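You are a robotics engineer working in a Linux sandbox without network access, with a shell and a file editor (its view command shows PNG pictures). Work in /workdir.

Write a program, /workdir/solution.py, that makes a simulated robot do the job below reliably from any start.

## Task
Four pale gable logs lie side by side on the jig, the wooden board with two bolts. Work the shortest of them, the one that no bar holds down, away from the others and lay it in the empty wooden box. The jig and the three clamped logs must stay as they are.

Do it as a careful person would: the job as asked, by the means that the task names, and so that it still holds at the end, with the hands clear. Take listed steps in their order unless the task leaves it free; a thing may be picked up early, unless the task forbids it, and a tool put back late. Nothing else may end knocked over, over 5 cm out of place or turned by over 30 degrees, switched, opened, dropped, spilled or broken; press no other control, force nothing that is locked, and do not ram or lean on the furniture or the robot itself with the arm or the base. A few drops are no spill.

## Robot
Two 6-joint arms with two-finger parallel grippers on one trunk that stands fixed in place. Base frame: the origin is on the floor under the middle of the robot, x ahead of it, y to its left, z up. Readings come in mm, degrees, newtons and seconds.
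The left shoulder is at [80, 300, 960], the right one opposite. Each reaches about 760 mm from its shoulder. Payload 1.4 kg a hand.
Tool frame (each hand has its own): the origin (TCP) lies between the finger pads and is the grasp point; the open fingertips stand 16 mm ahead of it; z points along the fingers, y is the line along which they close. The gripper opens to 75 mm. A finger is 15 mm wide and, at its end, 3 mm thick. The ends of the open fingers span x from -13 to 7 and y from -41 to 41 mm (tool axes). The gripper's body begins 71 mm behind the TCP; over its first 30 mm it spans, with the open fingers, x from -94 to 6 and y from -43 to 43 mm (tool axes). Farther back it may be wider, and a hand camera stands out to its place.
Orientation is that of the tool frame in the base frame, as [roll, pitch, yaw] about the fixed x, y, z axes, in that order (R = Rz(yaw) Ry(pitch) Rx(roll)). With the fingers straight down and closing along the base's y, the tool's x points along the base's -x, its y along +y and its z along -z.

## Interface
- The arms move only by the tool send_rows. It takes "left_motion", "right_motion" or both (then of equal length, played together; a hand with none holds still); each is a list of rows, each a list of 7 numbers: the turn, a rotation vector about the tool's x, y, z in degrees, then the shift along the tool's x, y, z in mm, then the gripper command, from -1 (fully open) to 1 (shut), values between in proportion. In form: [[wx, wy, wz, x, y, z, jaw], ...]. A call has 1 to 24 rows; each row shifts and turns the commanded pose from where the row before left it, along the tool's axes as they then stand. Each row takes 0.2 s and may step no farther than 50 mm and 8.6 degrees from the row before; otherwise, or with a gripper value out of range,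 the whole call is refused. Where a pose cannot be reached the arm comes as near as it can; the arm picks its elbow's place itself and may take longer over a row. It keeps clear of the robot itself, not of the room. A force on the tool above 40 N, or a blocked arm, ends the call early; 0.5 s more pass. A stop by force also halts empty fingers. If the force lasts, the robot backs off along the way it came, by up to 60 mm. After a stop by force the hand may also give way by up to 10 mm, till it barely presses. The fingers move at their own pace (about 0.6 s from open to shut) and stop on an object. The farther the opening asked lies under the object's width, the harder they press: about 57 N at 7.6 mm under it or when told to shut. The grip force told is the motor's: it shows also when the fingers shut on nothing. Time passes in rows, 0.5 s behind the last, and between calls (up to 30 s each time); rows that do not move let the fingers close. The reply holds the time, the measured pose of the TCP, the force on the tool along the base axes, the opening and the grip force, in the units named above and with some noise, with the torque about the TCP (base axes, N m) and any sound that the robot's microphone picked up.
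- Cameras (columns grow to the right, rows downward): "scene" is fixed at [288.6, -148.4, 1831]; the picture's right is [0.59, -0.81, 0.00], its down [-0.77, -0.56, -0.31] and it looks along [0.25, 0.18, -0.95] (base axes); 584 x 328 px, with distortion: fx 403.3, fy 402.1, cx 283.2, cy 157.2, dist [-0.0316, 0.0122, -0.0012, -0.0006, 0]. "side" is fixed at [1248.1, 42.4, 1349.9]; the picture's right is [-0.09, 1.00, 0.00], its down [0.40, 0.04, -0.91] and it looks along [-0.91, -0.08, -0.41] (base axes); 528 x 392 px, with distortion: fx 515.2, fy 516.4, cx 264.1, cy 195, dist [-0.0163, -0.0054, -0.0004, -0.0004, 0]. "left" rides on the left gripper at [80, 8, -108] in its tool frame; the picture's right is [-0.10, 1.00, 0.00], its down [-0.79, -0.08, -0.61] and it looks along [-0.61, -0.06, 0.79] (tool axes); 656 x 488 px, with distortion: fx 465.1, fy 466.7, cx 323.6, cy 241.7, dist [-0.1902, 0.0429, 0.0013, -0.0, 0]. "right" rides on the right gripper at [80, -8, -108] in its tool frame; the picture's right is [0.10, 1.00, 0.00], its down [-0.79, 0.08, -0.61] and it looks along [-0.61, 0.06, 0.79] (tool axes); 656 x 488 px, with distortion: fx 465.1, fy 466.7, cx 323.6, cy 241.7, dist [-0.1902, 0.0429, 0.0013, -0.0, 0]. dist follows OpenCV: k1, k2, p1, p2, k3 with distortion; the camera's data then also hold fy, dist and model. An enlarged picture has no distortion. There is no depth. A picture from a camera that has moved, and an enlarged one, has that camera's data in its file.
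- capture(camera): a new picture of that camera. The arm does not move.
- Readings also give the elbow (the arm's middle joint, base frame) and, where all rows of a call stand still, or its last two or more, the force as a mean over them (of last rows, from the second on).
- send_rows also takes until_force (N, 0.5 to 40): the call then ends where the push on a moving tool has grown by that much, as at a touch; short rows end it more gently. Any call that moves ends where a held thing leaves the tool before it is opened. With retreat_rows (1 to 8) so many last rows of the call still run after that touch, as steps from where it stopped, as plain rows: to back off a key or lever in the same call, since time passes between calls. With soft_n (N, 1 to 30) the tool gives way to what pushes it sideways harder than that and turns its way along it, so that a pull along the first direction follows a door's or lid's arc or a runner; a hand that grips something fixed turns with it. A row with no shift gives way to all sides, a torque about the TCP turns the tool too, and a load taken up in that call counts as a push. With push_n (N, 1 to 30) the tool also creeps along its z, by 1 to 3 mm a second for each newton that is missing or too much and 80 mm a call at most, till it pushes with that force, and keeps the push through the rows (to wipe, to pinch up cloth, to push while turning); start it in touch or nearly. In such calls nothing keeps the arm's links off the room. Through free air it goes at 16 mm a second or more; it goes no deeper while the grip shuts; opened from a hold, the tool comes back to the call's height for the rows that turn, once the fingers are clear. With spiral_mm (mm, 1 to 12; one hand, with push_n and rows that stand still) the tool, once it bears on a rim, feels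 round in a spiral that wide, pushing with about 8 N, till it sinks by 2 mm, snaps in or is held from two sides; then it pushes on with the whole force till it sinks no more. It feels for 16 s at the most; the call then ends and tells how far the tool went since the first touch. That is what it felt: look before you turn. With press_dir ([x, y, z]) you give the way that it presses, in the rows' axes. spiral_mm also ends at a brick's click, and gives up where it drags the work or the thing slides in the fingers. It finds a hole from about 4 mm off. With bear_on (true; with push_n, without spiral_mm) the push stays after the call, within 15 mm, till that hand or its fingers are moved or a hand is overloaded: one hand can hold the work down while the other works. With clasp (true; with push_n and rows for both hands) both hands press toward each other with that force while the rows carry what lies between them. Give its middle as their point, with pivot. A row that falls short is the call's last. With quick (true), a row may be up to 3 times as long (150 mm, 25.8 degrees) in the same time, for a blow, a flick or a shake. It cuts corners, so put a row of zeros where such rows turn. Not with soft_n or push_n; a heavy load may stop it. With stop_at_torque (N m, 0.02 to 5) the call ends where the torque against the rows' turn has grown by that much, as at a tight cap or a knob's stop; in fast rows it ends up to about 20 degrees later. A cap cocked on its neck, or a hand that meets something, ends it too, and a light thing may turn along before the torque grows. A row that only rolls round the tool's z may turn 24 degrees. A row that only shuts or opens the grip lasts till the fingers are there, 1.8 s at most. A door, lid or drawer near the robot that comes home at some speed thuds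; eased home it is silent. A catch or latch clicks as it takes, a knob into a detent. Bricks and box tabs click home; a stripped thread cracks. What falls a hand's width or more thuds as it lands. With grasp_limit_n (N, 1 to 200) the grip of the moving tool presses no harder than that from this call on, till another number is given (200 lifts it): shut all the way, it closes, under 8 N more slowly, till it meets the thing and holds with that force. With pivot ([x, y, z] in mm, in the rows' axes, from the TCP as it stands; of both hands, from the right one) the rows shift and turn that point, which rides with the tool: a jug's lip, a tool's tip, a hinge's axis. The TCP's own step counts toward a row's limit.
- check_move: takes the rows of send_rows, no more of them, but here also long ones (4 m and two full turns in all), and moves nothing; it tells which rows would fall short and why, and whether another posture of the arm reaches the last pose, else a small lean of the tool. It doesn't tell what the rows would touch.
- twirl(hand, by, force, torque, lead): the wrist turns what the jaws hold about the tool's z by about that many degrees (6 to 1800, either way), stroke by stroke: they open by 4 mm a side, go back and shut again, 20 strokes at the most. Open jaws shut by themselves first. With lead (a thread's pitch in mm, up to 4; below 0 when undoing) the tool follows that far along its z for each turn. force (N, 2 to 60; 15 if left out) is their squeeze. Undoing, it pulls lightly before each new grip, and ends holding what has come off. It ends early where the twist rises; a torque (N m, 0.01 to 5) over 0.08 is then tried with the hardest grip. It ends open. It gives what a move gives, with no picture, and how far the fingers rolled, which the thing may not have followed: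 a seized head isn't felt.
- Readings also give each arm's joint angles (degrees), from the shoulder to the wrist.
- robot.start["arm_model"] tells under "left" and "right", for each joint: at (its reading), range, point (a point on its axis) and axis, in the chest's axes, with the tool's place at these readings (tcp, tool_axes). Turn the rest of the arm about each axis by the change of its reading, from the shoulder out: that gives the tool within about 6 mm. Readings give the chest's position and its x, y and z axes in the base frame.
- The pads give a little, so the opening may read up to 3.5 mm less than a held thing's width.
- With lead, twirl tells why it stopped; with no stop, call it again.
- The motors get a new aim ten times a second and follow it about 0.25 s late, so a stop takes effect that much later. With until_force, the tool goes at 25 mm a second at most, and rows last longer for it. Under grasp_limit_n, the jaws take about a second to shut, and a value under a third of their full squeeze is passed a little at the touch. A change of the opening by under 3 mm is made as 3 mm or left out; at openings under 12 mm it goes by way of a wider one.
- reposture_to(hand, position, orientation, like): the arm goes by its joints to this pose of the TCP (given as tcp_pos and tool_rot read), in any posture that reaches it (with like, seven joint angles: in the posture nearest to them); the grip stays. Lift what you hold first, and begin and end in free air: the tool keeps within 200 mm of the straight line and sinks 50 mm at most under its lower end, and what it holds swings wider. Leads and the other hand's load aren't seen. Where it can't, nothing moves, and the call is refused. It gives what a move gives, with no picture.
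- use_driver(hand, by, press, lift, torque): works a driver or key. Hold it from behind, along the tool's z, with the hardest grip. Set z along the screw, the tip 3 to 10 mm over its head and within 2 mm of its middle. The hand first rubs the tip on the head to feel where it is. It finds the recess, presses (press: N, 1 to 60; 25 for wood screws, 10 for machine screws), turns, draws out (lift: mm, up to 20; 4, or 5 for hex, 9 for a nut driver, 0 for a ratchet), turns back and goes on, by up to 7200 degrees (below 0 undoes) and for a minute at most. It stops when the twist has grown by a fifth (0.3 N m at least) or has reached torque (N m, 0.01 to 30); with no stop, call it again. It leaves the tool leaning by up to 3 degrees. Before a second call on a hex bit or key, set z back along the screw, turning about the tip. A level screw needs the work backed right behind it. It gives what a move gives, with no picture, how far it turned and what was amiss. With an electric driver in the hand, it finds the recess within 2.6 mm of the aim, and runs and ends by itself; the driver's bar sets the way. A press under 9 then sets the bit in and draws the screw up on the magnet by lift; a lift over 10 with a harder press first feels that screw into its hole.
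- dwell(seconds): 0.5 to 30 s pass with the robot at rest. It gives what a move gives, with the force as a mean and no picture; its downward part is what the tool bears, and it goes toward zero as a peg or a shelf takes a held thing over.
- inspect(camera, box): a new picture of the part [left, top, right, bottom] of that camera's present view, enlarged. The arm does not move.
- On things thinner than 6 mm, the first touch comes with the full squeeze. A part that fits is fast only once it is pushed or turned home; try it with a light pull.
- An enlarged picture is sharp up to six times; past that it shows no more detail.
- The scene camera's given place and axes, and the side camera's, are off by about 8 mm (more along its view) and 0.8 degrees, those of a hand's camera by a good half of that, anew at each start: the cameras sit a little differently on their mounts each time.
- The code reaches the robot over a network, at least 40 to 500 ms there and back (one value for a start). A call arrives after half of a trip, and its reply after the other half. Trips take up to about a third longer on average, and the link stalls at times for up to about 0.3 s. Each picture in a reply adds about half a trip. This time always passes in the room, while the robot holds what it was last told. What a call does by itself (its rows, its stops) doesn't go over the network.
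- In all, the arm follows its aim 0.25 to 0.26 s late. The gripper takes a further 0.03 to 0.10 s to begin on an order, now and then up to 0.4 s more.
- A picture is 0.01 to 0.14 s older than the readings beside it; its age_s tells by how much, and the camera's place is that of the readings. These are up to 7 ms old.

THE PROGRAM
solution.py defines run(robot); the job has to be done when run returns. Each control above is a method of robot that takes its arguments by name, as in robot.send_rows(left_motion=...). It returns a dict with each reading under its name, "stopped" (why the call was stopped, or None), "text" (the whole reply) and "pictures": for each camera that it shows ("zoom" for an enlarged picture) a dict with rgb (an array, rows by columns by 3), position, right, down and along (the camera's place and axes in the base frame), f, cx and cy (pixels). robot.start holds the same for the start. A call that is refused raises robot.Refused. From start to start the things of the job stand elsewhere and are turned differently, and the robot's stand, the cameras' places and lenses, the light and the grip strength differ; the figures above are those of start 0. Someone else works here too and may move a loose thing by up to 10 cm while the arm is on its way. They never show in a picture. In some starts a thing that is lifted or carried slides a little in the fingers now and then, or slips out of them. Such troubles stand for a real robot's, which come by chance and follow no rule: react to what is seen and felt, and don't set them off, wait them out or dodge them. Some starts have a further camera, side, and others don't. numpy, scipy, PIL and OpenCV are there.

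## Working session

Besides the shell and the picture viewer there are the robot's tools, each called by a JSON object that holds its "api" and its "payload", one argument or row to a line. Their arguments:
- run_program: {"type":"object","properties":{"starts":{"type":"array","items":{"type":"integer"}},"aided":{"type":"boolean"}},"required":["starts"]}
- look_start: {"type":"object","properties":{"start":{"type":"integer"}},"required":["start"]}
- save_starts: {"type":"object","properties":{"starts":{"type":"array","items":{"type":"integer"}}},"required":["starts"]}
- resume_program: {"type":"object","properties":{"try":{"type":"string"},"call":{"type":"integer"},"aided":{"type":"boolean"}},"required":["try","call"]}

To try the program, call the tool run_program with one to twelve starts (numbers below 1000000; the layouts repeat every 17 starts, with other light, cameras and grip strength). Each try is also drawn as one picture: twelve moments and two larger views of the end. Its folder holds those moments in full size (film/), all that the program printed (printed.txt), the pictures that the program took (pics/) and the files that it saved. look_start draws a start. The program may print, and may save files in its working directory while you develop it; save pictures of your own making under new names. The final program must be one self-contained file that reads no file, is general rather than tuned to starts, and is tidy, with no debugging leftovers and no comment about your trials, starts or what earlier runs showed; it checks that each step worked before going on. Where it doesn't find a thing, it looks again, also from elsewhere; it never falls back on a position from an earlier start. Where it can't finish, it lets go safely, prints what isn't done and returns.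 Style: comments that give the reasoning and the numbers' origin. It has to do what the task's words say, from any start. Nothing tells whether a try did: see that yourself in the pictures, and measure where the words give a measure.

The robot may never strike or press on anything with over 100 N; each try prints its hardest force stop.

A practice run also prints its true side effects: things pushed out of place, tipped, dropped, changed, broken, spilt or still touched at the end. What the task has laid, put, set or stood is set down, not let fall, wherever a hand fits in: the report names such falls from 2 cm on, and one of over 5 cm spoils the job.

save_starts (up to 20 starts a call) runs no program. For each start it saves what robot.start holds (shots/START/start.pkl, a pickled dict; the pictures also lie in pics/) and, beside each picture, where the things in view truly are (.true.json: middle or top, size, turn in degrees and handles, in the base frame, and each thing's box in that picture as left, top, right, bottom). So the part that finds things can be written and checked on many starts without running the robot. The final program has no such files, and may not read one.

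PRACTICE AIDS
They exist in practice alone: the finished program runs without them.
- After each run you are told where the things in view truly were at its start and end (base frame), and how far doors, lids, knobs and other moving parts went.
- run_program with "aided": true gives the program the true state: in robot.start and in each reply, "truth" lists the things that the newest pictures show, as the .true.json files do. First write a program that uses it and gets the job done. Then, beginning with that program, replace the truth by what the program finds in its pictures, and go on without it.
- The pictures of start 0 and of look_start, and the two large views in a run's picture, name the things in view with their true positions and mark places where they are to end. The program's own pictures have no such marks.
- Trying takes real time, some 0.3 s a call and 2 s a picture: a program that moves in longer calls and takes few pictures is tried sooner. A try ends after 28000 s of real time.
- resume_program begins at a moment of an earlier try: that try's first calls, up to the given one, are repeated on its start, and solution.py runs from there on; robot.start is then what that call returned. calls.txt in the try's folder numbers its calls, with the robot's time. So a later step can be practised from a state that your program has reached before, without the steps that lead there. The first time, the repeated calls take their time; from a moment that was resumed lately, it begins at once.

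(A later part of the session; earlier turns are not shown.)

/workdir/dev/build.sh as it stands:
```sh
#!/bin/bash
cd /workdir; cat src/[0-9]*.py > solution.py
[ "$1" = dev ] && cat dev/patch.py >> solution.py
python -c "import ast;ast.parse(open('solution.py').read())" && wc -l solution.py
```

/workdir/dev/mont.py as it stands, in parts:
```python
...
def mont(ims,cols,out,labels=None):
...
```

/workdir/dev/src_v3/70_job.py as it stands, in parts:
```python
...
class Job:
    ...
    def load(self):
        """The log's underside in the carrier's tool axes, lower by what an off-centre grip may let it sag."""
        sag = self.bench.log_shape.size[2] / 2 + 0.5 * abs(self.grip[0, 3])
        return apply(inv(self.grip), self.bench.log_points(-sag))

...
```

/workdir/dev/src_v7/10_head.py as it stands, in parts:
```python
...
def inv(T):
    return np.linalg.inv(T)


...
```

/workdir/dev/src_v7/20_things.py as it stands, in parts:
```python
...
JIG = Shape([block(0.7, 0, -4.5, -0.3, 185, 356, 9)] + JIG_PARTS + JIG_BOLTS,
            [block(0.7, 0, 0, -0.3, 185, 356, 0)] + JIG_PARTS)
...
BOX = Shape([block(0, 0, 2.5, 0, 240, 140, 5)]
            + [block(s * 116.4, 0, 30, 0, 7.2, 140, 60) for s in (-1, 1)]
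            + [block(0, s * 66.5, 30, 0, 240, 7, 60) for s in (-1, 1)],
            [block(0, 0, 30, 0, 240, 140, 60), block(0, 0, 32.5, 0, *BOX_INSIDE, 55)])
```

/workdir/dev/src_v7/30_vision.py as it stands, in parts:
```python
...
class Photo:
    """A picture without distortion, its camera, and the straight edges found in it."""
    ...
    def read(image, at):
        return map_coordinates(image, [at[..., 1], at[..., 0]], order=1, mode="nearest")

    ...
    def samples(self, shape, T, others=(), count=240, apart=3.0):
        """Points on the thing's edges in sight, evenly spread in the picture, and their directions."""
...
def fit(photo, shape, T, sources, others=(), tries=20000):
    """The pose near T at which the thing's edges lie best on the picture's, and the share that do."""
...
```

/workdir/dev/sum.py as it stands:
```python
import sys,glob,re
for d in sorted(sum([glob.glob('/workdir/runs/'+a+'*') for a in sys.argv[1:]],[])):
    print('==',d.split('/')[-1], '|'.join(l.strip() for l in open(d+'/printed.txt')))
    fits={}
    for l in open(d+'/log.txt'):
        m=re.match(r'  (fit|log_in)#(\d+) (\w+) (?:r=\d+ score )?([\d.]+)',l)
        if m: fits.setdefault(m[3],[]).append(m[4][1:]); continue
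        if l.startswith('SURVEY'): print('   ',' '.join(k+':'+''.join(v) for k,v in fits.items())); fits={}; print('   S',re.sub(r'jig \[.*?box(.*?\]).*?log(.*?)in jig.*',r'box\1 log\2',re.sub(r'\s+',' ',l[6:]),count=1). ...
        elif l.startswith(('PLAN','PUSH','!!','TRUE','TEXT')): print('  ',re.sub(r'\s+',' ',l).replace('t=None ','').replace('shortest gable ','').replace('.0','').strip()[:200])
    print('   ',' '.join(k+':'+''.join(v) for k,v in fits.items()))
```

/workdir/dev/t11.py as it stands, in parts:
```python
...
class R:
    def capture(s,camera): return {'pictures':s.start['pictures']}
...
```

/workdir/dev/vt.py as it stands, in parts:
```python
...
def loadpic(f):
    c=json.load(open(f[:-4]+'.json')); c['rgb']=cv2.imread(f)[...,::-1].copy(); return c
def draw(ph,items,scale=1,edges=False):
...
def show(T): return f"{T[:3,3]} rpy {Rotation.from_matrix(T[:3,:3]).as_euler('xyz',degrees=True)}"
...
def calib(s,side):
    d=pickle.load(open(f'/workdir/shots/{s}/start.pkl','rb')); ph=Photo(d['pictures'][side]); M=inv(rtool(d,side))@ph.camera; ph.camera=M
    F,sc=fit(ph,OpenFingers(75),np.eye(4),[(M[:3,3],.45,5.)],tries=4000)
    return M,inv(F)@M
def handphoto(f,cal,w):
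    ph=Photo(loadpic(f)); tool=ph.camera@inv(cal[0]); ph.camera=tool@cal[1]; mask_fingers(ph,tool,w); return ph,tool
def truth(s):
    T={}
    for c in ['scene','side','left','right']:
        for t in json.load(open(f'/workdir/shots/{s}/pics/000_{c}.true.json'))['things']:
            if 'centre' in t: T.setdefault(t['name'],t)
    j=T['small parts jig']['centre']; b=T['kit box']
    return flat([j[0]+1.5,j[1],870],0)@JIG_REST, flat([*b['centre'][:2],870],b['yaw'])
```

View /workdir/runs/041_start3004/film.png

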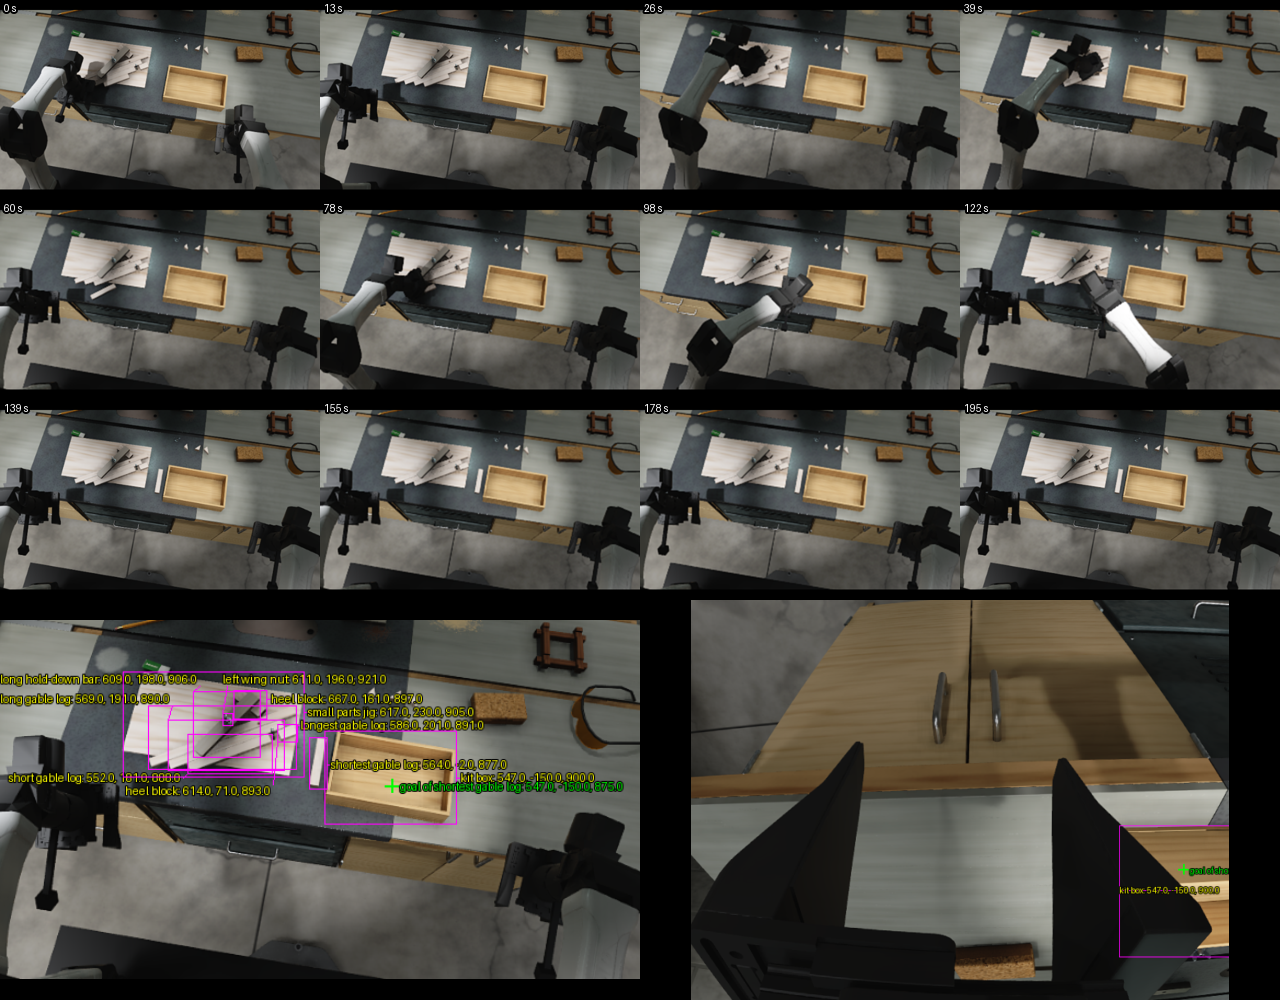

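View /workdir/runs/041_start3006/film.png

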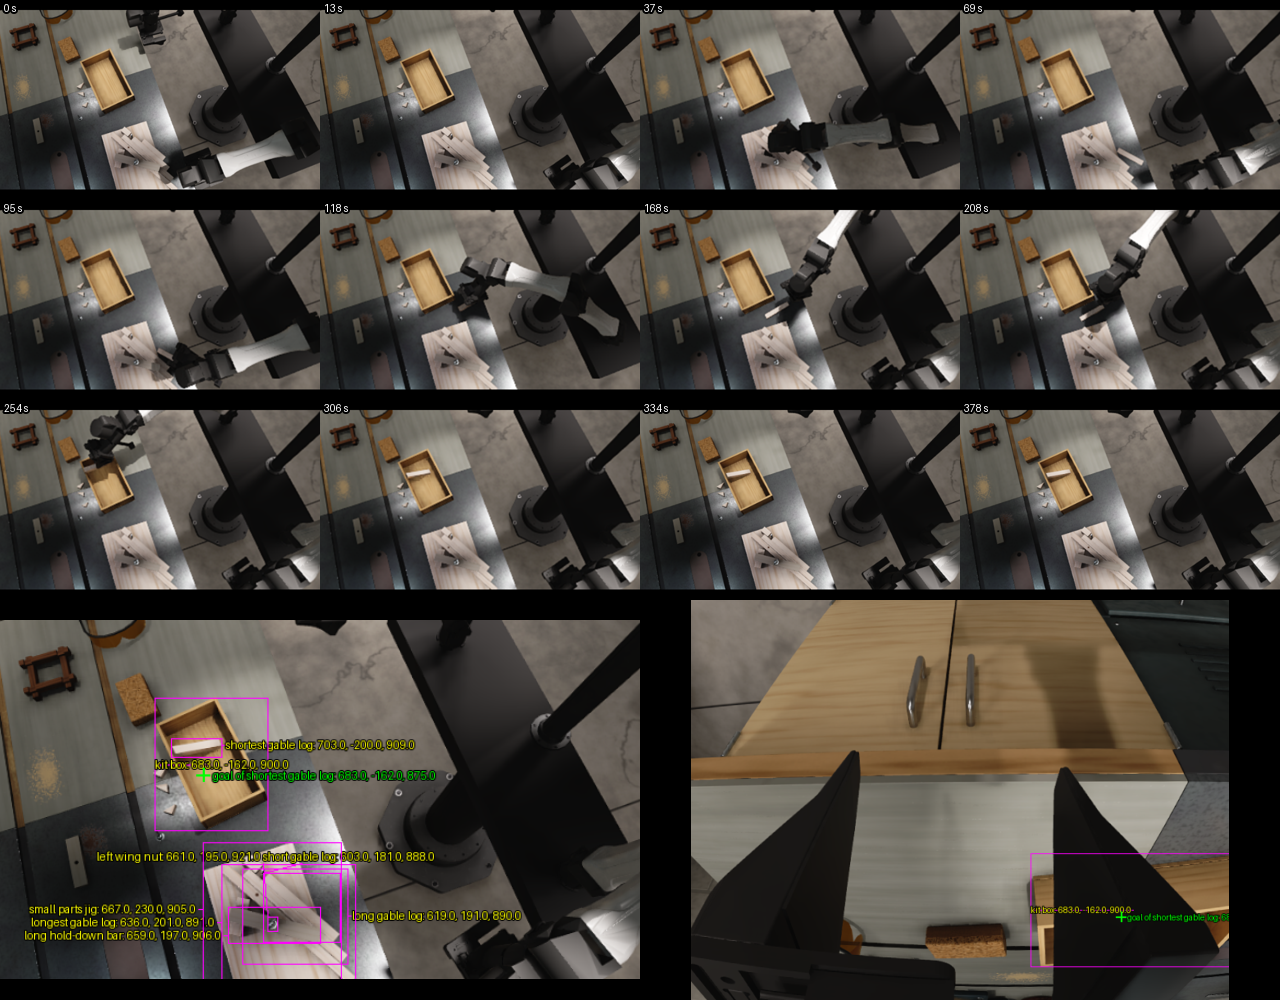

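```bash
cd /workdir; dev/build.sh dev
```

```text
1381 solution.py
```

{"api": "run_program", "payload": {
  "starts": [3004,3006],
  "aided": true
}}

```text
start 3004: the program ran to its end; ended at 220 s after 118 calls; force stops 0; side effects: none; picture: runs/042_start3004/film.png
truly, at the start (base frame, mm): shortest gable log middle [536.0, 171.0, 887.0], turned -60.0 degrees; kit box top [547.0, -150.0, 875.0], turned -92.0 degrees; short gable log middle [552.0, 181.0, 888.0], turned -60.0 degrees; long gable log middle [569.0, 191.0, 890.0], turned -60.0 degrees; longest gable log middle [586.0, 201.0, 891.0], turned -60.0 degrees; small parts jig middle [617.0, 230.0, 905.0], turned -90.0 degrees; long hold-down bar middle [609.0, 197.0, 906.0], turned -33.0 degrees; left wing nut middle [611.0, 195.0, 921.0], turned -90.0 degrees; kit box middle [547.0, -150.0, 900.0], turned -92.0 degrees; heel block middle [667.0, 161.0, 897.0], turned -120.0 degrees; heel block middle [615.0, 71.0, 893.0], turned -60.0 degrees; eraser middle [735.0, 390.0, 876.0], turned -102.0 degrees; sanding block middle [750.0, -370.0, 885.0], turned -82.0 degrees
truly, at the end (base frame, mm): shortest gable log middle [555.0, -175.0, 882.0], turned 78.0 degrees; kit box top [547.0, -150.0, 875.0], turned -92.0 degrees; short gable log middle [552.0, 181.0, 888.0], turned -60.0 degrees; long gable log middle [569.0, 191.0, 890.0], turned -60.0 degrees; longest gable log middle [586.0, 201.0, 891.0], turned -60.0 degrees; kit box middle [547.0, -150.0, 900.0], turned -92.0 degrees; left wing nut middle [611.0, 195.0, 921.0], turned -90.0 degrees; long hold-down bar middle [609.0, 198.0, 906.0], turned -33.0 degrees; small parts jig middle [617.0, 230.0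, 905.0], turned -90.0 degrees; heel block middle [667.0, 161.0, 897.0], turned -120.0 degrees; heel block middle [614.0, 71.0, 893.0], turned -60.0 degrees
Setback: the log is not where it was seen
The shortest log lies in the box.

start 3006: the program ran to its end; ended at 222 s after 116 calls; force stops 0; side effects: none; picture: runs/042_start3006/film.png
truly, at the start (base frame, mm): shortest gable log middle [586.0, 171.0, 887.0], turned -60.0 degrees; kit box top [675.0, -161.0, 875.0], turned 98.0 degrees; short gable log middle [602.0, 181.0, 888.0], turned -60.0 degrees; long gable log middle [619.0, 191.0, 890.0], turned -60.0 degrees; longest gable log middle [636.0, 201.0, 891.0], turned -60.0 degrees; long hold-down bar middle [659.0, 197.0, 906.0], turned -33.0 degrees; small parts jig middle [667.0, 230.0, 905.0], turned -90.0 degrees; left wing nut middle [661.0, 195.0, 921.0], turned -90.0 degrees; kit box middle [675.0, -161.0, 900.0], turned 98.0 degrees; heel block middle [717.0, 161.0, 897.0], turned -120.0 degrees; heel block middle [665.0, 71.0, 893.0], turned -60.0 degrees; sanding block middle [800.0, -370.0, 885.0], turned -82.0 degrees; pine offcut middle [791.0, -190.0, 877.0], turned -133.0 degrees; pine offcut middle [800.0, -145.0, 877.0], turned -9.0 degrees
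truly, at the end (base frame, mm): shortest gable log middle [691.0, -209.0, 882.0], turned 8.0 degrees; kit box top [676.0, -161.0, 875.0], turned 98.0 degrees; short gable log middle [603.0, 181.0, 888.0], turned -59.0 degrees; long gable log middle [619.0, 191.0, 890.0], turned -59.0 degrees; longest gable log middle [636.0, 201.0, 891.0], turned -60.0 degrees; long hold-down bar middle [659.0, 197.0, 906.0], turned -33.0 degrees; left wing nut middle [661.0, 195.0, 921.0], turned -90.0 degrees; small parts jig middle [667.0, 230.0, 905.0], turned -90.0 degrees; kit box middle [676.0, -161.0, 900.0], turned 98.0 degrees; heel block middle [717.0, 161.0, 897.0], turned -120.0 degrees
The shortest log lies in the box.
```

```bash
cd /workdir; sed -n 60,175p runs/041_start3006/calls.txt | awk '{printf "%s:%s:%s  ", $1,$2,$4}'; echo; ls runs/041_start3006/pics | grep right.png | tr '\n' ' '; ls runs/041_start3006/ runs/041_start3006/film; cat dev/mont.py; python dev/sum.py 042_start3006
```

```text
60:102.5:send_rows  61:103.4:send_rows  62:104.8:send_rows  63:106.3:send_rows  64:111.6:send_rows  65:113.3:dwell  66:113.5:capture  67:115.7:send_rows  68:116.6:send_rows  69:117.7:send_rows  70:121.1:send_rows  71:122.2:send_rows  72:123.5:send_rows  73:125.5:send_rows  74:131.0:send_rows  75:136.5:send_rows  76:138.0:send_rows  77:138.9:send_rows  78:140.5:send_rows  79:140.7:inspect  80:141.3:inspect  81:141.8:inspect  82:158.0:send_rows  83:159.3:send_rows  84:163.0:send_rows  85:164.7:dwell  86:164.9:capture  87:167.7:send_rows  88:169.4:dwell  89:169.6:capture  90:175.8:send_rows  91:178.1:send_rows  92:179.0:send_rows  93:180.3:send_rows  94:180.5:inspect  95:181.1:inspect  96:181.7:inspect  97:196.9:send_rows  98:198.4:send_rows  99:204.0:send_rows  100:208.3:send_rows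  101:210.0:dwell  102:210.2:capture  103:213.5:send_rows  104:215.3:dwell  105:215.5:capture  106:218.0:send_rows  107:219.7:dwell  108:219.9:capture  109:222.7:send_rows  110:223.9:send_rows  111:225.0:send_rows  112:226.3:send_rows  113:228.3:send_rows  114:231.6:send_rows  115:233.3:dwell  116:233.5:capture  117:236.4:send_rows  118:239.3:send_rows  119:239.5:inspect  120:240.1:capture  121:241.6:inspect  122:242.1:inspect  123:242.7:inspect  124:243.2:inspect  125:243.8:inspect  126:244.4:inspect  127:252.3:send_rows  128:254.0:dwell  129:254.2:capture  130:256.4:send_rows  131:257.7:send_rows  132:259.6:send_rows  133:261.4:dwell  134:261.6:capture  135:263.2:send_rows  136:264.3:send_rows  137:268.9:send_rows  138:270.3:send_rows  139:271.6:send_rows  140:273.8:send_rows  141:279.3:send_rows  142:282.2:send_rows  143:283.1:send_rows  144:284.4:send_rows  145:284.6:inspect  146:285.2:inspect  147:285.8:inspect  148:287.2:inspect  149:287.9:inspect  150:288.4:inspect  151:289.9:capture  152:290.4:inspect  153:295.2:inspect  154:296.6:inspect  155:297.7:inspect  156:298.8:inspect  157:299.9:capture  158:300.4:inspect  159:304.7:inspect  160:306.1:inspect  161:307.1:inspect  162:308.2:inspect  163:309.3:inspect  164:309.9:inspect  165:310.5:inspect  166:311.9:capture  167:312.4:inspect  168:317.1:inspect  169:318.6:inspect  170:319.7:inspect  171:320.9:inspect  172:322.0:capture  173:322.5:inspect  174:326.9:inspect  175:328.4:inspect  
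000_right.png 007_right.png 104_right.png 108_right.png 124_right.png 127_right.png 131_right.png 140_right.png 154_right.png 159_right.png runs/041_start3006/:
calls.txt
film
film.png
pics
printed.txt
solution.py

runs/041_start3006/film:
00_0s.png
01_13s.png
02_37s.png
03_69s.png
04_95s.png
05_118s.png
06_168s.png
07_208s.png
08_254s.png
09_306s.png
10_334s.png
11_378s.png
import sys,cv2,numpy as np
def mont(ims,cols,out,labels=None):
    h=max(i.shape[0] for i in ims); w=max(i.shape[1] for i in ims)
    rows=(len(ims)+cols-1)//cols
    M=np.zeros((rows*h,cols*w,3),np.uint8)
    for k,i in enumerate(ims):
        r,c=divmod(k,cols)
        M[r*h:r*h+i.shape[0],c*w:c*w+i.shape[1]]=i
        if labels: cv2.putText(M,str(labels[k]),(c*w+5,r*h+20),0,0.6,(0,255,255),2)
    cv2.imwrite(out,M)
if __name__=='__main__':
    out=sys.argv[1]; cols=int(sys.argv[2]); sc=float(sys.argv[3])
    fs=sys.argv[4:]
    mont([cv2.resize(cv2.imread(f),None,fx=sc,fy=sc,interpolation=cv2.INTER_AREA if sc<1 else cv2.INTER_CUBIC) for f in fs],cols,out,[f.replace('/pics','').replace('shots/','')[-28:] for f in fs])
== 042_start3006 The shortest log lies in the box.
   TRUE log [586, 171, 887] -60 5 [877, 897]
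   TRUE kit box [675, -161, 900] 98 0 [870, 930]
    FING:.81.90 JIG:.78.77 BOX:.63.63.63.63.64.63 scene:.86
   S box [ 649.8 -174.1 870. ] log [565.4 159.7 887. ] [ -4.5 2.5 120.2]
   PLAN None
   PUSH left [565.4 159.7 887. ] [ 4.5 -2.5 -59.8] [63.5 0. 12.2] [180. 30. 180.]
   TRUE log [537, 224, 877] -53 0 [870, 884]
    hJIGBOX:.68.70.68 LOG:.65.65.76 JIG:.79.77 BOX:.63 scene:.88
   S box [ 649.7 -173.4 870. ] log [516.9 212.6 881.6] [ 0. 4.5 126.3]
   PLAN (2.2, 'left', -54, -2, 25, '[504. 8. 877.] [ 0. 0. -24.]')
   TRUE log [528, 23, 909] -24 3 [898, 919]
   TRUE log [531, 16, 877] -24 0 [870, 884]
    hJIGBOX:.58.61 LOG:.69.73.71 hJIG:.59.57 JIG:.79.78 BOX:.63 scene:.81
   S box [ 649.7 -173.4 870. ] log [508.8 5.8 877. ] [ 0. 0. -25.]
   PLAN (8.1, 'right', -25, -2, 38, '[ 655.6 -221.1 882. ] [0. 0. 7.1]')
   TRUE log [680, -216, 963] 8 9 [948, 979]
   TRUE log [682, -208, 913] 9 5 [902, 925]
   TRUE log [691, -209, 882] 8 0 [875, 889]
   TRUE kit box [676, -161, 900] 98 0 [870, 930]
    hBOXJIG:.64.64.61 LOG:.64 hLOG:.64.60 hBOX:.59.62 BOX:.59.61.63.69 JIG:.79 scene:.86
   S box [ 650.3 -173.3 870. ] log [ 664.2 -221.6 882. ] [0. 0. 7.3]
    
```

```bash
cd /workdir; D=runs/041_start3006/pics; ls $D | grep png | sed -n 40,100p | tr '\n' ' '; python dev/mont.py dev/m.png 4 0.75 $D/{104,108,124,127,131,140,154,159}_right.png
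```

```text
140_right.png 143_zoom.png 144_scene.png 145_zoom.png 146_zoom.png 147_zoom.png 148_zoom.png 149_zoom.png 150_zoom.png 154_right.png 159_right.png 172_zoom.png 173_zoom.png 174_zoom.png 175_zoom.png 176_zoom.png 177_zoom.png 178_scene.png 179_zoom.png 180_zoom.png 181_zoom.png 182_zoom.png 183_zoom.png 184_side.png 185_zoom.png 186_zoom.png 187_zoom.png 189_zoom.png 190_zoom.png 191_zoom.png 192_zoom.png 193_zoom.png 194_scene.png 195_zoom.png 196_zoom.png 197_zoom.png 198_zoom.png 199_zoom.png 200_side.png 201_zoom.png 202_zoom.png 203_zoom.png 205_zoom.png 206_zoom.png 207_zoom.png 208_zoom.png 209_zoom.png 210_scene.png 211_zoom.png 212_zoom.png 213_zoom.png 214_zoom.png 215_zoom.png 216_side.png 217_zoom.png 218_zoom.png 219_zoom.png 220_zoom.png 222_zoom.png 223_zoom.png 224_zoom.png 
```

View /workdir/dev/m.png

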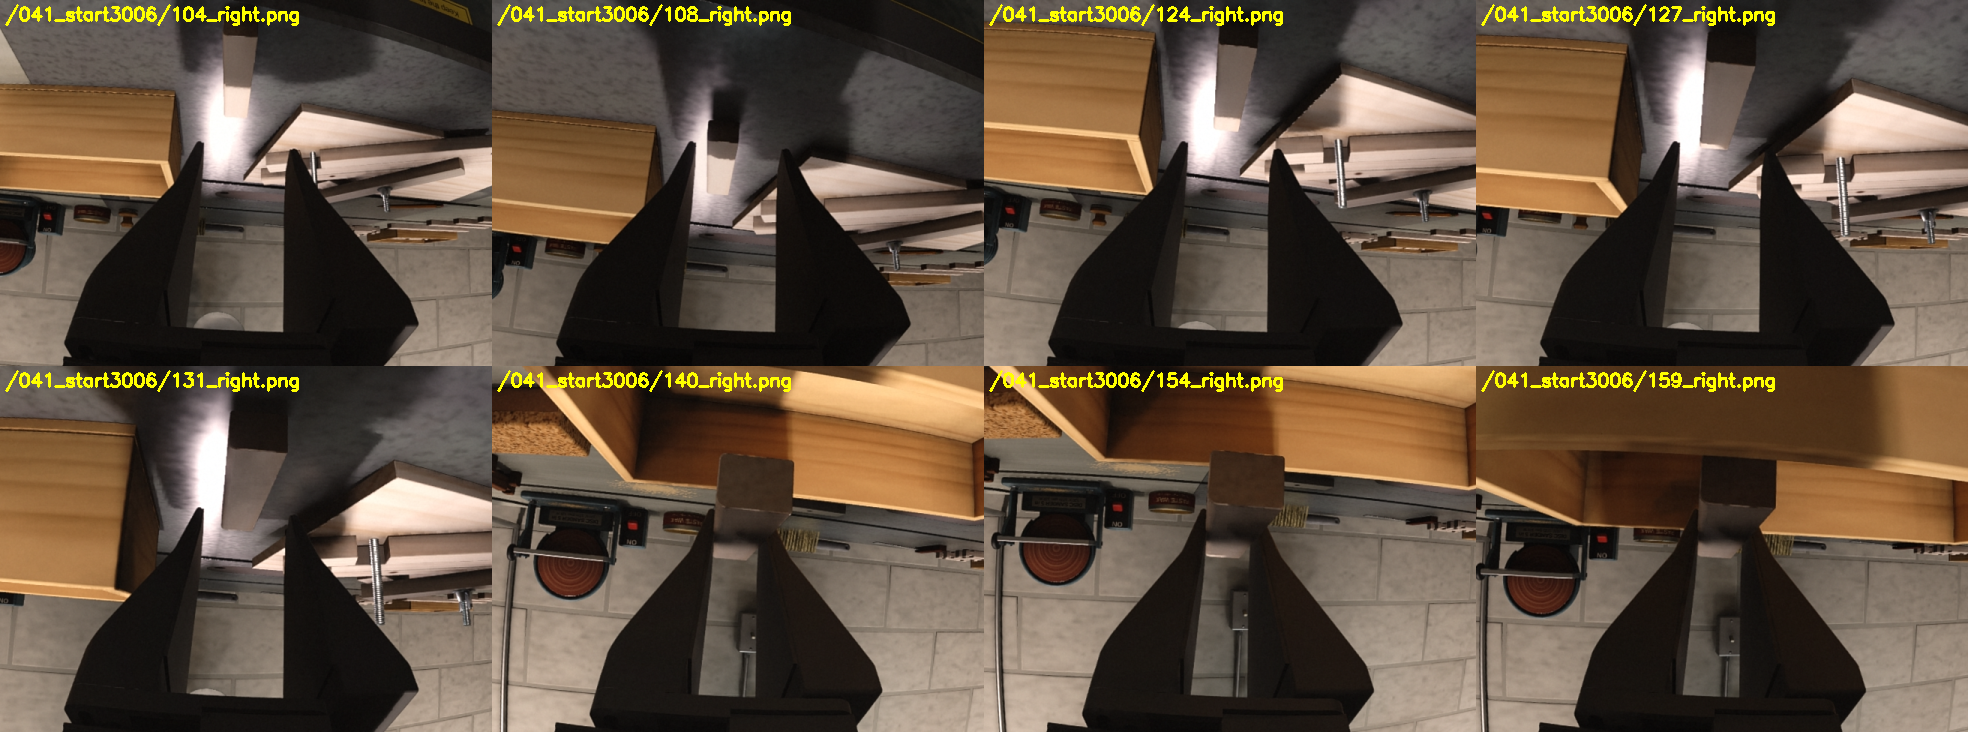

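```bash
cd /workdir; grep -A40 "^deliver" runs/042_start3006/log.txt | tail -45 | cut -c1-190; ls runs/042_start3006/pics | grep right.png | tr '\n' ' '; cat runs/041_start3006/pics/140_right.json | head -c 600
```

```text
  fit#33 hBOXJIG 0.64 d [30.2  4.7 -3.6] [-2.4  2.6  1.8]
  sight 0.64 error [-27.3  -0.7   1.8] [ 2.5 -2.6 -1.9]
  fit#34 LOG 0.64 d [-0.6  0.3  1.5] [ 0.9  0.  -0. ]
    r move to [471.9  22.2 929.2] err [ 0.1 -0.8 -4.5] [ 1.3 -2.3  1.3] q [ 42.7  57.8  34.3  69.7 123.6  58.8] lead [-0.3  0.9 -1.9  0.7 -0.5 -0.1] w 33.6 
  fit#35 hBOXJIG 0.64 d [ 3.3  1.  -2.6] [0.3 0.2 0.3]
  sight 0.64 error [-29.9  -0.5   2.7] [ 2.2 -2.8 -2.2]
  fit#36 hLOG 0.64 d [-2.8  1.5  1.2] [-0.1  0.2 -0.5]
  sight 0.64 error [-27.4  -2.3   1.4] [ 2.3 -3.  -1.7]
    r move to [485.3  16.3 910.2] err [ 0.5 -0.1  0.8] [ 1.5 -2.3  1.2] q [ 41.2  60.9  31.4  69.  122.7  57.7] lead [-0.2  0.2  1.  -1.4 -0.6 -0.2] w 33.6 
  fit#37 hBOXJIG 0.61 d [ 1.   0.4 -0.2] [-0.   0.   0.2]
  sight 0.61 error [-27.9  -2.4   1.8] [ 2.3 -3.  -1.9]
  fit#38 hLOG 0.60 d [-1.1  1.1  0.1] [-0.   0.1 -0.2]
  sight 0.6 error [-26.8  -3.5   1.6] [ 2.3 -3.1 -1.7]
    r move to [497.6  10.8 892.8] err [-0.2  0.2 -5.6] [ 1.2 -2.   1.4] q [ 40.   62.9  33.   65.3 122.3  56.4] lead [-0.2  0.2  0.6 -0.6 -0.5 -0.1] w 33.6 
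    r move to [500.9   9.4 888. ] err [-0.2  0.4 -1.6] [ 1.4 -2.   1.4] q [ 39.7  63.3  32.5  64.9 122.   56. ] lead [-0.2 -0.3  1.1 -0.8 -0.1 -0.1] w 33.6 
--
deliver t=41
    r move to [ 647.7 -222.1  967.5] err [ -1.2  -2.  -15.4] [ 0.6 -7.6 -0.1] q [ 7.8 58.1 32.3 47.4 91.1 -2. ] lead [-0.1 -1.   1.3 -1.1 -0.4 -0.2] w 18.6 
    r move to [ 647.7 -222.1  967.5] err [ 0.5  1.9 -0.1] [ 1.1 -9.7  0.3] q [ 8.1 56.  33.9 45.7 90.7 -2. ] lead [ 0.1 -0.6 -0.3  0.2 -0.  -0.1] w 18.3 
TRUE t=None shortest gable log [680.0, -216.0, 963.0] 8.0 9 [948.0, 979.0]
  fit#39 hBOX 0.59 d [ 7.9 10.3 -5.3] [ 1.4 -1.4  0.9]
  sight 0.59 error [-33.1 -11.1   8.4] [ 0.9 -1.7 -2.5]
  fit#40 BOX 0.59 d [ 0.2 -0.1 -0.1] [ 0.  -0.   0.1]
    r move to [ 647.7 -222.1  967.5] err [2.2 0.4 2.6] [ 0.9 -9.1 -0.3] q [ 8.2 58.8 30.1 45.9 89.8 -1.4] lead [ 0.1 -0.6  2.6 -1.7 -0.5  0.2] w 18.3 
    r move to [ 647.7 -222.1  931.5] err [-3.1  0.7 -6.4] [ 0.8 -4.3 -0. ] q [ 8.2 62.1 31.5 45.9 89.4 -1.2] lead [ 0.  -0.4  2.1 -1.3 -0.2 -0. ] w 18.3 
TRUE t=None shortest gable log [682.0, -208.0, 913.0] 9.0 5 [902.0, 925.0]
  fit#41 hBOX 0.62 d [0.1 0.1 1.5] [-0.3  1.5 -0.3]
  sight 0.62 error [-34.4 -11.5   6.6] [ 1.2 -3.2 -2.2]
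  fit#42 BOX 0.61 d [10.6 -1.4 -0.5] [ 0.2 -1.   0.1]
    r move to [ 647.7 -222.1  931.5] err [ 0.1 -1.8 -6.4] [ 0.6 -6.9 -0.3] q [ 8.1 62.  31.8 44.6 90.2 -1.3] lead [ 0.2 -1.9  1.8 -1.4  0.1 -0. ] w 18.3 
set_down t=43
    r open_to 0 {'force': 5} [ 649.2 -223.   925.5] w 19.1
    r move to [ 647.7 -222.1  882.5] err [ 5.3 -0.9  9.4] [ 0.4 -5.8 -0.2] q [ 8.2 65.4 32.4 41.7 90.2 -1.3] lead [-0.1  1.1  1.2  0.1 -0.3  0. ] w 19.1 
    r open_to 34.0 {} [ 654.3 -223.2  896.7] w 34.2
    r move to [ 654.3 -223.2  936.7] err [-2.3  0.7 -2.3] [ 0.1 -2.4 -0. ] q [ 8.3 61.6 31.4 43.7 90.3 -1.3] lead [-0.1 -1.7  2.2 -1.3 -0.1 -0. ] w 34.2 
clear_hands t=43
    r move to [ 310. -370.  990.] err [ 1.4 -3.   3.3] [-0.3 -0.5  0.1] q [-10.8   6.9  94.9  70.6  91.4  -3.3] lead [ 0.1 -1.1  1.3  0.1  0.2  0.1] w 34.2 
    r open_to 75.0 {} [ 312.9 -373.4  994.5] w 74.5
TRUE t=None shortest gable log [691.0, -209.0, 882.0] 8.0 0 [875.0, 889.0]
TRUE t=None kit box [676.0, -161.0, 900.0] 98.0 0 [870.0, 930.0]
  fit#43 JIG 0.79 d [ 0.1 -0.  -2.3] [-0.2  0.3  0. ]
  fit#44 BOX 0.63 d [0.5 0.1 0.6] [-0.3  0.4  0. ]
  fit#45 BOX 0.69 d [ 0.3 -0.1  0. ] [-0.2  0.2  0. ]
  log_in#46 scene r=70 score 0.86 LOG [ 664.2 -221.6  882. ] [0.  0.  7.3]
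SURVEY jig [647.9 217.7 886.4] [-0.  -4.5 -0.3] box [ 650.3 -173.3  870. ] [  0.    0.  -82.9] log [ 664.2 -221.6  882. ] [0.  0.  7.3] in jig [  18.6 -439.2   -5.9] [0.6 4.5 7.7] front [460
000_right.png 007_right.png 102_right.png 105_right.png 109_right.png 119_right.png 124_right.png {"position": [551.6, -243.6, 984.8], "right": [-0.219, 0.9708, -0.0981], "down": [0.1095, 0.1244, 0.9862], "along": [0.9695, 0.2052, -0.1336], "f": 465.1, "cx": 323.6, "cy": 241.7, "fy": 466.7, "dist": [-0.1902, 0.0429, 0.0013, -0.0, 0], "model": "radial", "age_s": 0.078}
```

```bash
cd /workdir; cat > dev/t45.py <<'EOF'
exec(open('/workdir/dev/vt.py').read())
def runcal(D,side):
    f=sorted(glob.glob(D+f'/pics/*_{side}.png'))
    ph0=Photo(loadpic(f[0]))
    # given mount: from the data sheet values in the json (tool axes) is not stored, so use a saved start
    return f
D='/workdir/runs/041_start3006'
d=pickle.load(open('/workdir/shots/3006/start.pkl','rb'))
cal=calib(3006,'right')
jig,box=truth(3006%17)
ims=[]
for n in (140,154,159):
    ph,tool=handphoto(f'{D}/pics/{n}_right.png',cal,17)
    print(n,'read tool',show(tool))
    for k,spread in enumerate(((3,12),(3,12),(3,12),(4,18),(4,25))):
        seen,share=fit(ph,BOX,box,[(tool[:3,3],*spread)],[(JIG,jig)])
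        true=box@inv(seen)@tool
        print('   ',spread,round(float(share),2),'tool',show(true),'in box',(inv(box)@true)[:3,3],len(ph.samples(BOX,seen)[0]))
        if k==0 or k==4: ims.append(draw(ph,[(BOX,seen)],1,True))
mont(ims,2,'/workdir/dev/m.png')
EOF
ls shots | tr '\n' ' '
```

```text
0 1 10 11 12 13 14 15 16 2 3 4 5 6 7 8 9 
```

{"api": "save_starts", "payload": {
  "starts": [3004,3006]
}}

```text
shots/3004: start.pkl, pics/000_scene.true.json, pics/000_right.true.json, pics/000_left.true.json, pics/000_side.true.json
shots/3006: start.pkl, pics/000_scene.true.json, pics/000_right.true.json, pics/000_left.true.json, pics/000_side.true.json
```

```bash
cd /workdir; python dev/t45.py
```

```text
140 read tool [ 682.1 -216.8  963.6] rpy [-177.6   44.8 -169.5]
    (3, 12) 0.47 tool [ 668.3 -221.5  961.6] rpy [-176.2   46.8 -169.6] in box [-59.   15.1  91.6] 240
    (3, 12) 0.47 tool [ 669.3 -222.   961.2] rpy [-176.2   47.  -169.7] in box [-59.6  14.1  91.2] 240
    (3, 12) 0.47 tool [ 669.3 -221.9  961.2] rpy [-176.2   47.  -169.6] in box [-59.5  14.2  91.2] 240
    (4, 18) 0.48 tool [ 667.8 -221.3  961.8] rpy [-176.1   46.8 -169.7] in box [-58.7  15.5  91.8] 240
    (4, 25) 0.48 tool [ 671.1 -214.2  970.7] rpy [-178.6   47.6 -170.7] in box [-52.1  11.3 100.7] 240
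154 read tool [ 691.7 -208.5  969.3] rpy [ 179.    48.4 -171.8]
    (3, 12) 0.65 tool [ 682.1 -204.5  977.8] rpy [ 177.9   50.5 -173.5] in box [-44.   -0.9 107.8] 240
    (3, 12) 0.65 tool [ 682.1 -204.5  977.8] rpy [ 177.9   50.5 -173.5] in box [-44.   -0.9 107.8] 240
    (3, 12) 0.65 tool [ 682.1 -204.5  977.8] rpy [ 177.9   50.5 -173.5] in box [-44.   -0.9 107.8] 240
    (4, 18) 0.65 tool [ 682.  -204.4  977.9] rpy [ 177.9   50.5 -173.5] in box [-44.   -0.9 107.9] 240
    (4, 25) 0.65 tool [ 681.9 -204.4  977.9] rpy [ 177.9   50.5 -173.5] in box [-43.9  -0.8 107.9] 240
159 read tool [ 692.4 -201.6  935.2] rpy [ 178.7   45.8 -171.3]
    (3, 12) 0.62 tool [ 697.7 -203.6  939.2] rpy [ 177.5   49.8 -172.9] in box [-45.3 -16.5  69.2] 240
    (3, 12) 0.72 tool [ 692.4 -201.6  934.9] rpy [ 177.5   54.8 -172.2] in box [-42.6 -11.6  64.9] 240
    (3, 12) 0.64 tool [ 697.7 -203.6  939.2] rpy [ 177.5   49.8 -172.8] in box [-45.3 -16.5  69.2] 240
    (4, 18) 0.72 tool [ 692.4 -201.7  934.9] rpy [ 177.5   54.9 -172.2] in box [-42.7 -11.5  64.9] 240
    (4, 25) 0.65 tool [ 697.9 -203.6  939.2] rpy [ 177.5   49.9 -172.9] in box [-45.4 -16.7  69.2] 240
```

View /workdir/dev/m.png

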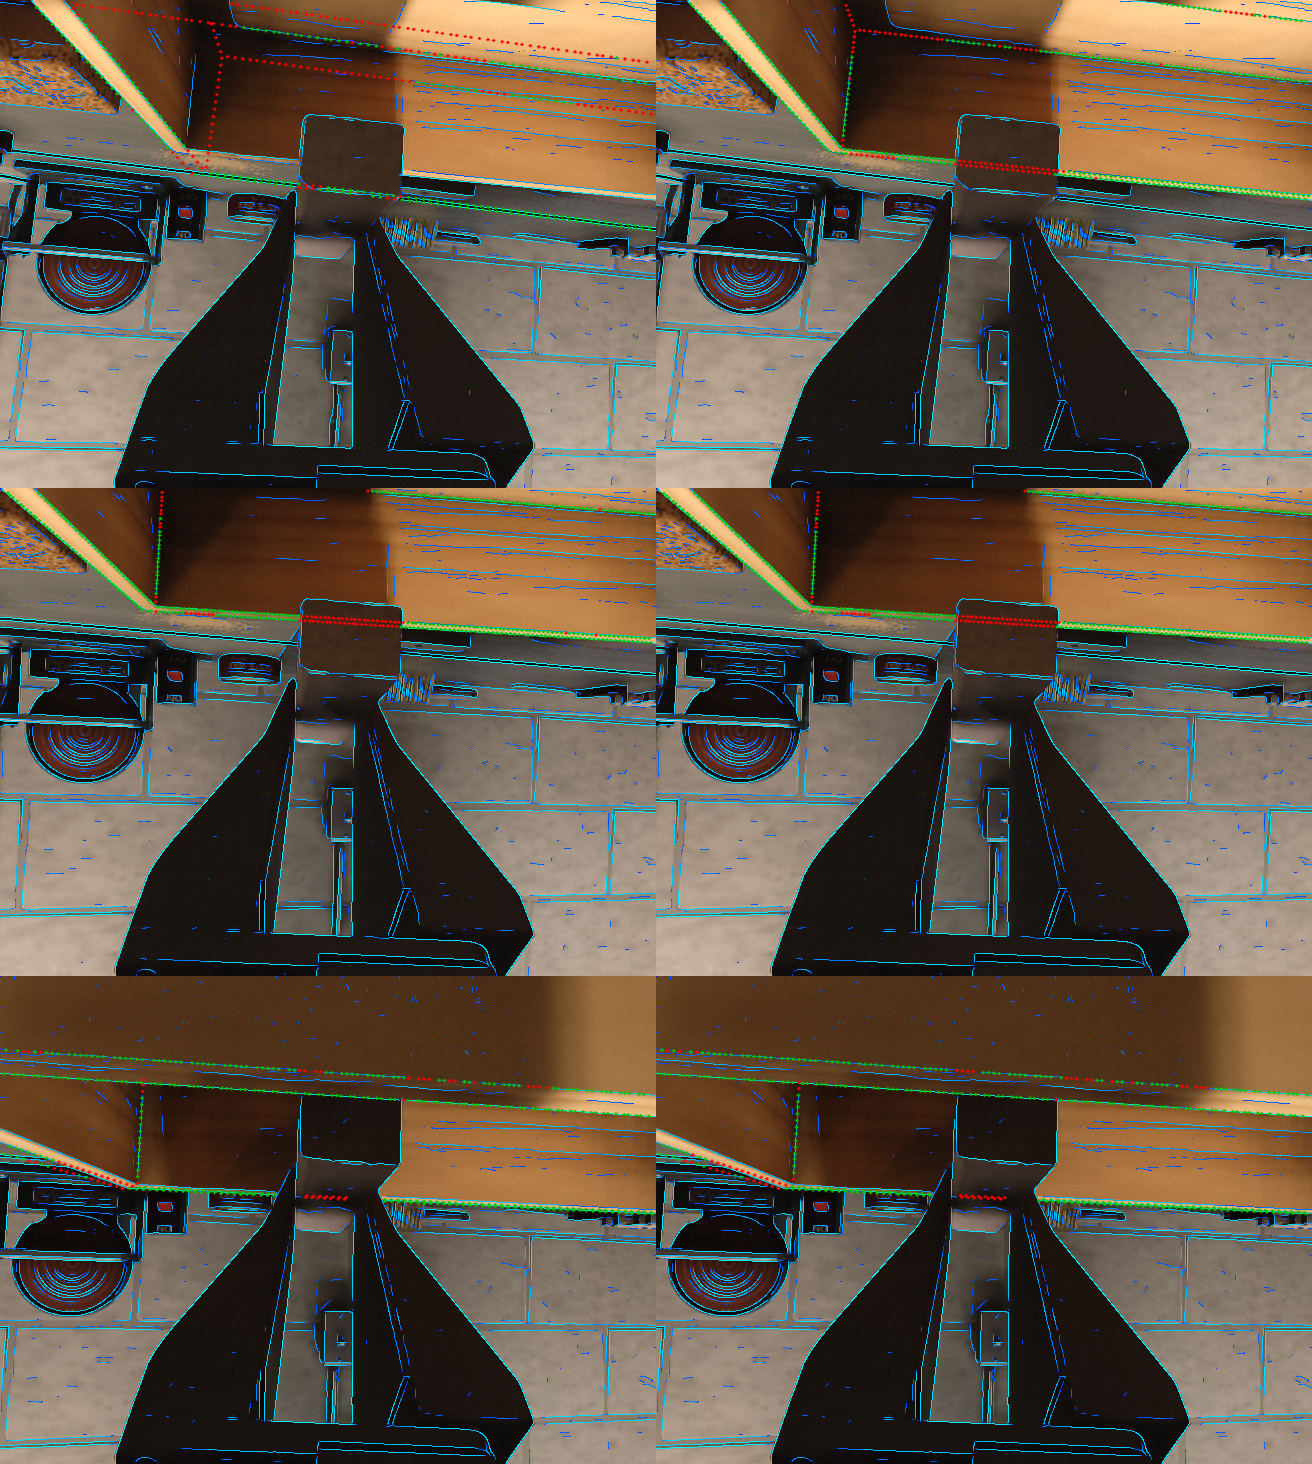

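```bash
cd /workdir; cat > solution.py <<'EOF'
def run(robot):
    r = robot.capture(camera="scene")
    for t in r.get("truth") or []:
        if t["name"] in ("shortest gable log", "kit box") and "centre" in t: print(t["name"], t["centre"], t.get("yaw"), t.get("tilt"), t.get("foot_top_z"))
    r = robot.capture(camera="right")
    for t in r.get("truth") or []:
        if t["name"] in ("shortest gable log", "kit box") and "centre" in t: print(t["name"], t["centre"], t.get("yaw"), t.get("tilt"), t.get("foot_top_z"))
    r = robot.dwell(seconds=0.5)
    print({k: r[k] for k in ("right_tcp_pos", "right_tool_rot", "right_joint angles", "right_width")}, list(robot.start))
EOF
python dev/mont.py dev/m.png 3 0.8 runs/042_start3006/pics/{119,124}_right.png runs/041_start3006/pics/159_right.png
```

```text
(no output)
```

{"api": "resume_program", "payload": {
  "try": "041_start3006",
  "call": 129,
  "aided": true
}}

```text
start 3006: the program ran to its end; ended at 256 s after 3 calls; force stops 0; side effects: gable log is still touched; picture: runs/044_start3006/film.png
truly, at the start (base frame, mm): shortest gable log middle [586.0, 171.0, 887.0], turned -60.0 degrees; kit box top [675.0, -161.0, 875.0], turned 98.0 degrees; short gable log middle [602.0, 181.0, 888.0], turned -60.0 degrees; long gable log middle [619.0, 191.0, 890.0], turned -60.0 degrees; longest gable log middle [636.0, 201.0, 891.0], turned -60.0 degrees; long hold-down bar middle [659.0, 197.0, 906.0], turned -33.0 degrees; small parts jig middle [667.0, 230.0, 905.0], turned -90.0 degrees; left wing nut middle [661.0, 195.0, 921.0], turned -90.0 degrees; kit box middle [675.0, -161.0, 900.0], turned 98.0 degrees; heel block middle [717.0, 161.0, 897.0], turned -120.0 degrees;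 heel block middle [665.0, 71.0, 893.0], turned -60.0 degrees; sanding block middle [800.0, -370.0, 885.0], turned -82.0 degrees; pine offcut middle [791.0, -190.0, 877.0], turned -133.0 degrees; pine offcut middle [800.0, -145.0, 877.0], turned -9.0 degrees
truly, at the end (base frame, mm): shortest gable log middle [692.0, -205.0, 967.0], turned 8.0 degrees; kit box top [676.0, -162.0, 875.0], turned 97.0 degrees; kit box middle [676.0, -162.0, 900.0], turned 97.0 degrees; pine offcut middle [791.0, -190.0, 877.0], turned -133.0 degrees; pine offcut middle [800.0, -145.0, 877.0], turned -9.0 degrees; pine offcut middle [794.0, -100.0, 877.0], turned -125.0 degrees; sanding block middle [800.0, -370.0, 885.0], turned -82.0 degrees; right wing nut middle [830.0, -50.0, 878.0], turned -90.0 degrees; heel block middle [665.0, 71.0, 893.0], turned -60.0 degrees; short gable log middle [603.0, 181.0, 888.0], turned -60.0 degrees; long gable log middle [619.0, 191.0, 890.0], turned -60.0 degrees; short hold-down bar middle [1000.0, -53.0, 876.0], turned -90.0 degrees; longest gable log middle [636.0, 201.0, 891.0], turned -60.0 degrees; heel block middle [717.0, 161.0, 897.0], turned -120.0 degrees; long hold-down bar middle [659.0, 197.0, 906.0], turned -33.0 degrees; left wing nut middle [661.0, 195.0, 921.0], turned -90.0 degrees
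shortest gable log [692.0, -205.0, 968.0] 8.0 8 [953.0, 982.0]
kit box [676.0, -162.0, 900.0] 97.0 0 [870.0, 930.0]
shortest gable log [692.0, -205.0, 968.0] 8.0 8 [953.0, 982.0]
kit box [676.0, -162.0, 900.0] 97.0 0 [870.0, 930.0]
{'right_tcp_pos': [691.0, -208.6, 968.9], 'right_tool_rot': [179.0, 48.4, -171.9], 'right_joint angles': [7.9, 56.9, 0.0, 33.8, 40.8, 88.8, -0.1], 'right_width': 18.3} ['stopped', 'text', 'time_s', 'left_tcp_pos', 'left_tool_rot', 'left_force', 'left_moment', 'left_width', 'left_grasp_force', 'left_joint angles', 'left_elbow', 'right_tcp_pos', 'right_tool_rot', 'right_force', 'right_moment', 'right_width', 'right_grasp_force', 'right_joint angles', 'right_elbow', 'chest position', 'chest axes', 'taken', 'truth', 'pictures', 'arm_model']
```

{"api": "resume_program", "payload": {
  "try": "041_start3006",
  "call": 134,
  "aided": true
}}

```text
start 3006: the program ran to its end; ended at 264 s after 3 calls; force stops 0; side effects: gable log is still touched; picture: runs/045_start3006/film.png
truly, at the start (base frame, mm): shortest gable log middle [586.0, 171.0, 887.0], turned -60.0 degrees; kit box top [675.0, -161.0, 875.0], turned 98.0 degrees; short gable log middle [602.0, 181.0, 888.0], turned -60.0 degrees; long gable log middle [619.0, 191.0, 890.0], turned -60.0 degrees; longest gable log middle [636.0, 201.0, 891.0], turned -60.0 degrees; long hold-down bar middle [659.0, 197.0, 906.0], turned -33.0 degrees; small parts jig middle [667.0, 230.0, 905.0], turned -90.0 degrees; left wing nut middle [661.0, 195.0, 921.0], turned -90.0 degrees; kit box middle [675.0, -161.0, 900.0], turned 98.0 degrees; heel block middle [717.0, 161.0, 897.0], turned -120.0 degrees; heel block middle [665.0, 71.0, 893.0], turned -60.0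 degrees; sanding block middle [800.0, -370.0, 885.0], turned -82.0 degrees; pine offcut middle [791.0, -190.0, 877.0], turned -133.0 degrees; pine offcut middle [800.0, -145.0, 877.0], turned -9.0 degrees
truly, at the end (base frame, mm): shortest gable log middle [693.0, -201.0, 933.0], turned 8.0 degrees; kit box top [677.0, -162.0, 875.0], turned 98.0 degrees; kit box middle [677.0, -162.0, 900.0], turned 98.0 degrees; pine offcut middle [791.0, -190.0, 877.0], turned -133.0 degrees; pine offcut middle [800.0, -145.0, 877.0], turned -9.0 degrees; pine offcut middle [794.0, -100.0, 877.0], turned -125.0 degrees; sanding block middle [800.0, -370.0, 885.0], turned -82.0 degrees; right wing nut middle [830.0, -50.0, 878.0], turned -90.0 degrees; heel block middle [665.0, 71.0, 893.0], turned -60.0 degrees; short gable log middle [603.0, 181.0, 888.0], turned -60.0 degrees; short hold-down bar middle [1000.0, -53.0, 876.0], turned -90.0 degrees; long gable log middle [619.0, 191.0, 890.0], turned -60.0 degrees; heel block middle [717.0, 161.0, 897.0], turned -120.0 degrees; longest gable log middle [636.0, 201.0, 891.0], turned -60.0 degrees; long hold-down bar middle [659.0, 197.0, 906.0], turned -33.0 degrees; left wing nut middle [661.0, 195.0, 921.0], turned -90.0 degrees
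shortest gable log [693.0, -201.0, 933.0] 8.0 5 [921.0, 945.0]
kit box [677.0, -162.0, 900.0] 98.0 0 [870.0, 930.0]
shortest gable log [693.0, -201.0, 933.0] 8.0 5 [921.0, 945.0]
kit box [677.0, -162.0, 900.0] 98.0 0 [870.0, 930.0]
{'right_tcp_pos': [691.9, -201.5, 935.0], 'right_tool_rot': [178.7, 45.8, -171.3], 'right_joint angles': [8.5, 60.2, 0.0, 33.8, 40.2, 88.6, -0.1], 'right_width': 18.3} ['stopped', 'text', 'time_s', 'left_tcp_pos', 'left_tool_rot', 'left_force', 'left_moment', 'left_width', 'left_grasp_force', 'left_joint angles', 'left_elbow', 'right_tcp_pos', 'right_tool_rot', 'right_force', 'right_moment', 'right_width', 'right_grasp_force', 'right_joint angles', 'right_elbow', 'chest position', 'chest axes', 'taken', 'truth', 'pictures', 'arm_model']
```

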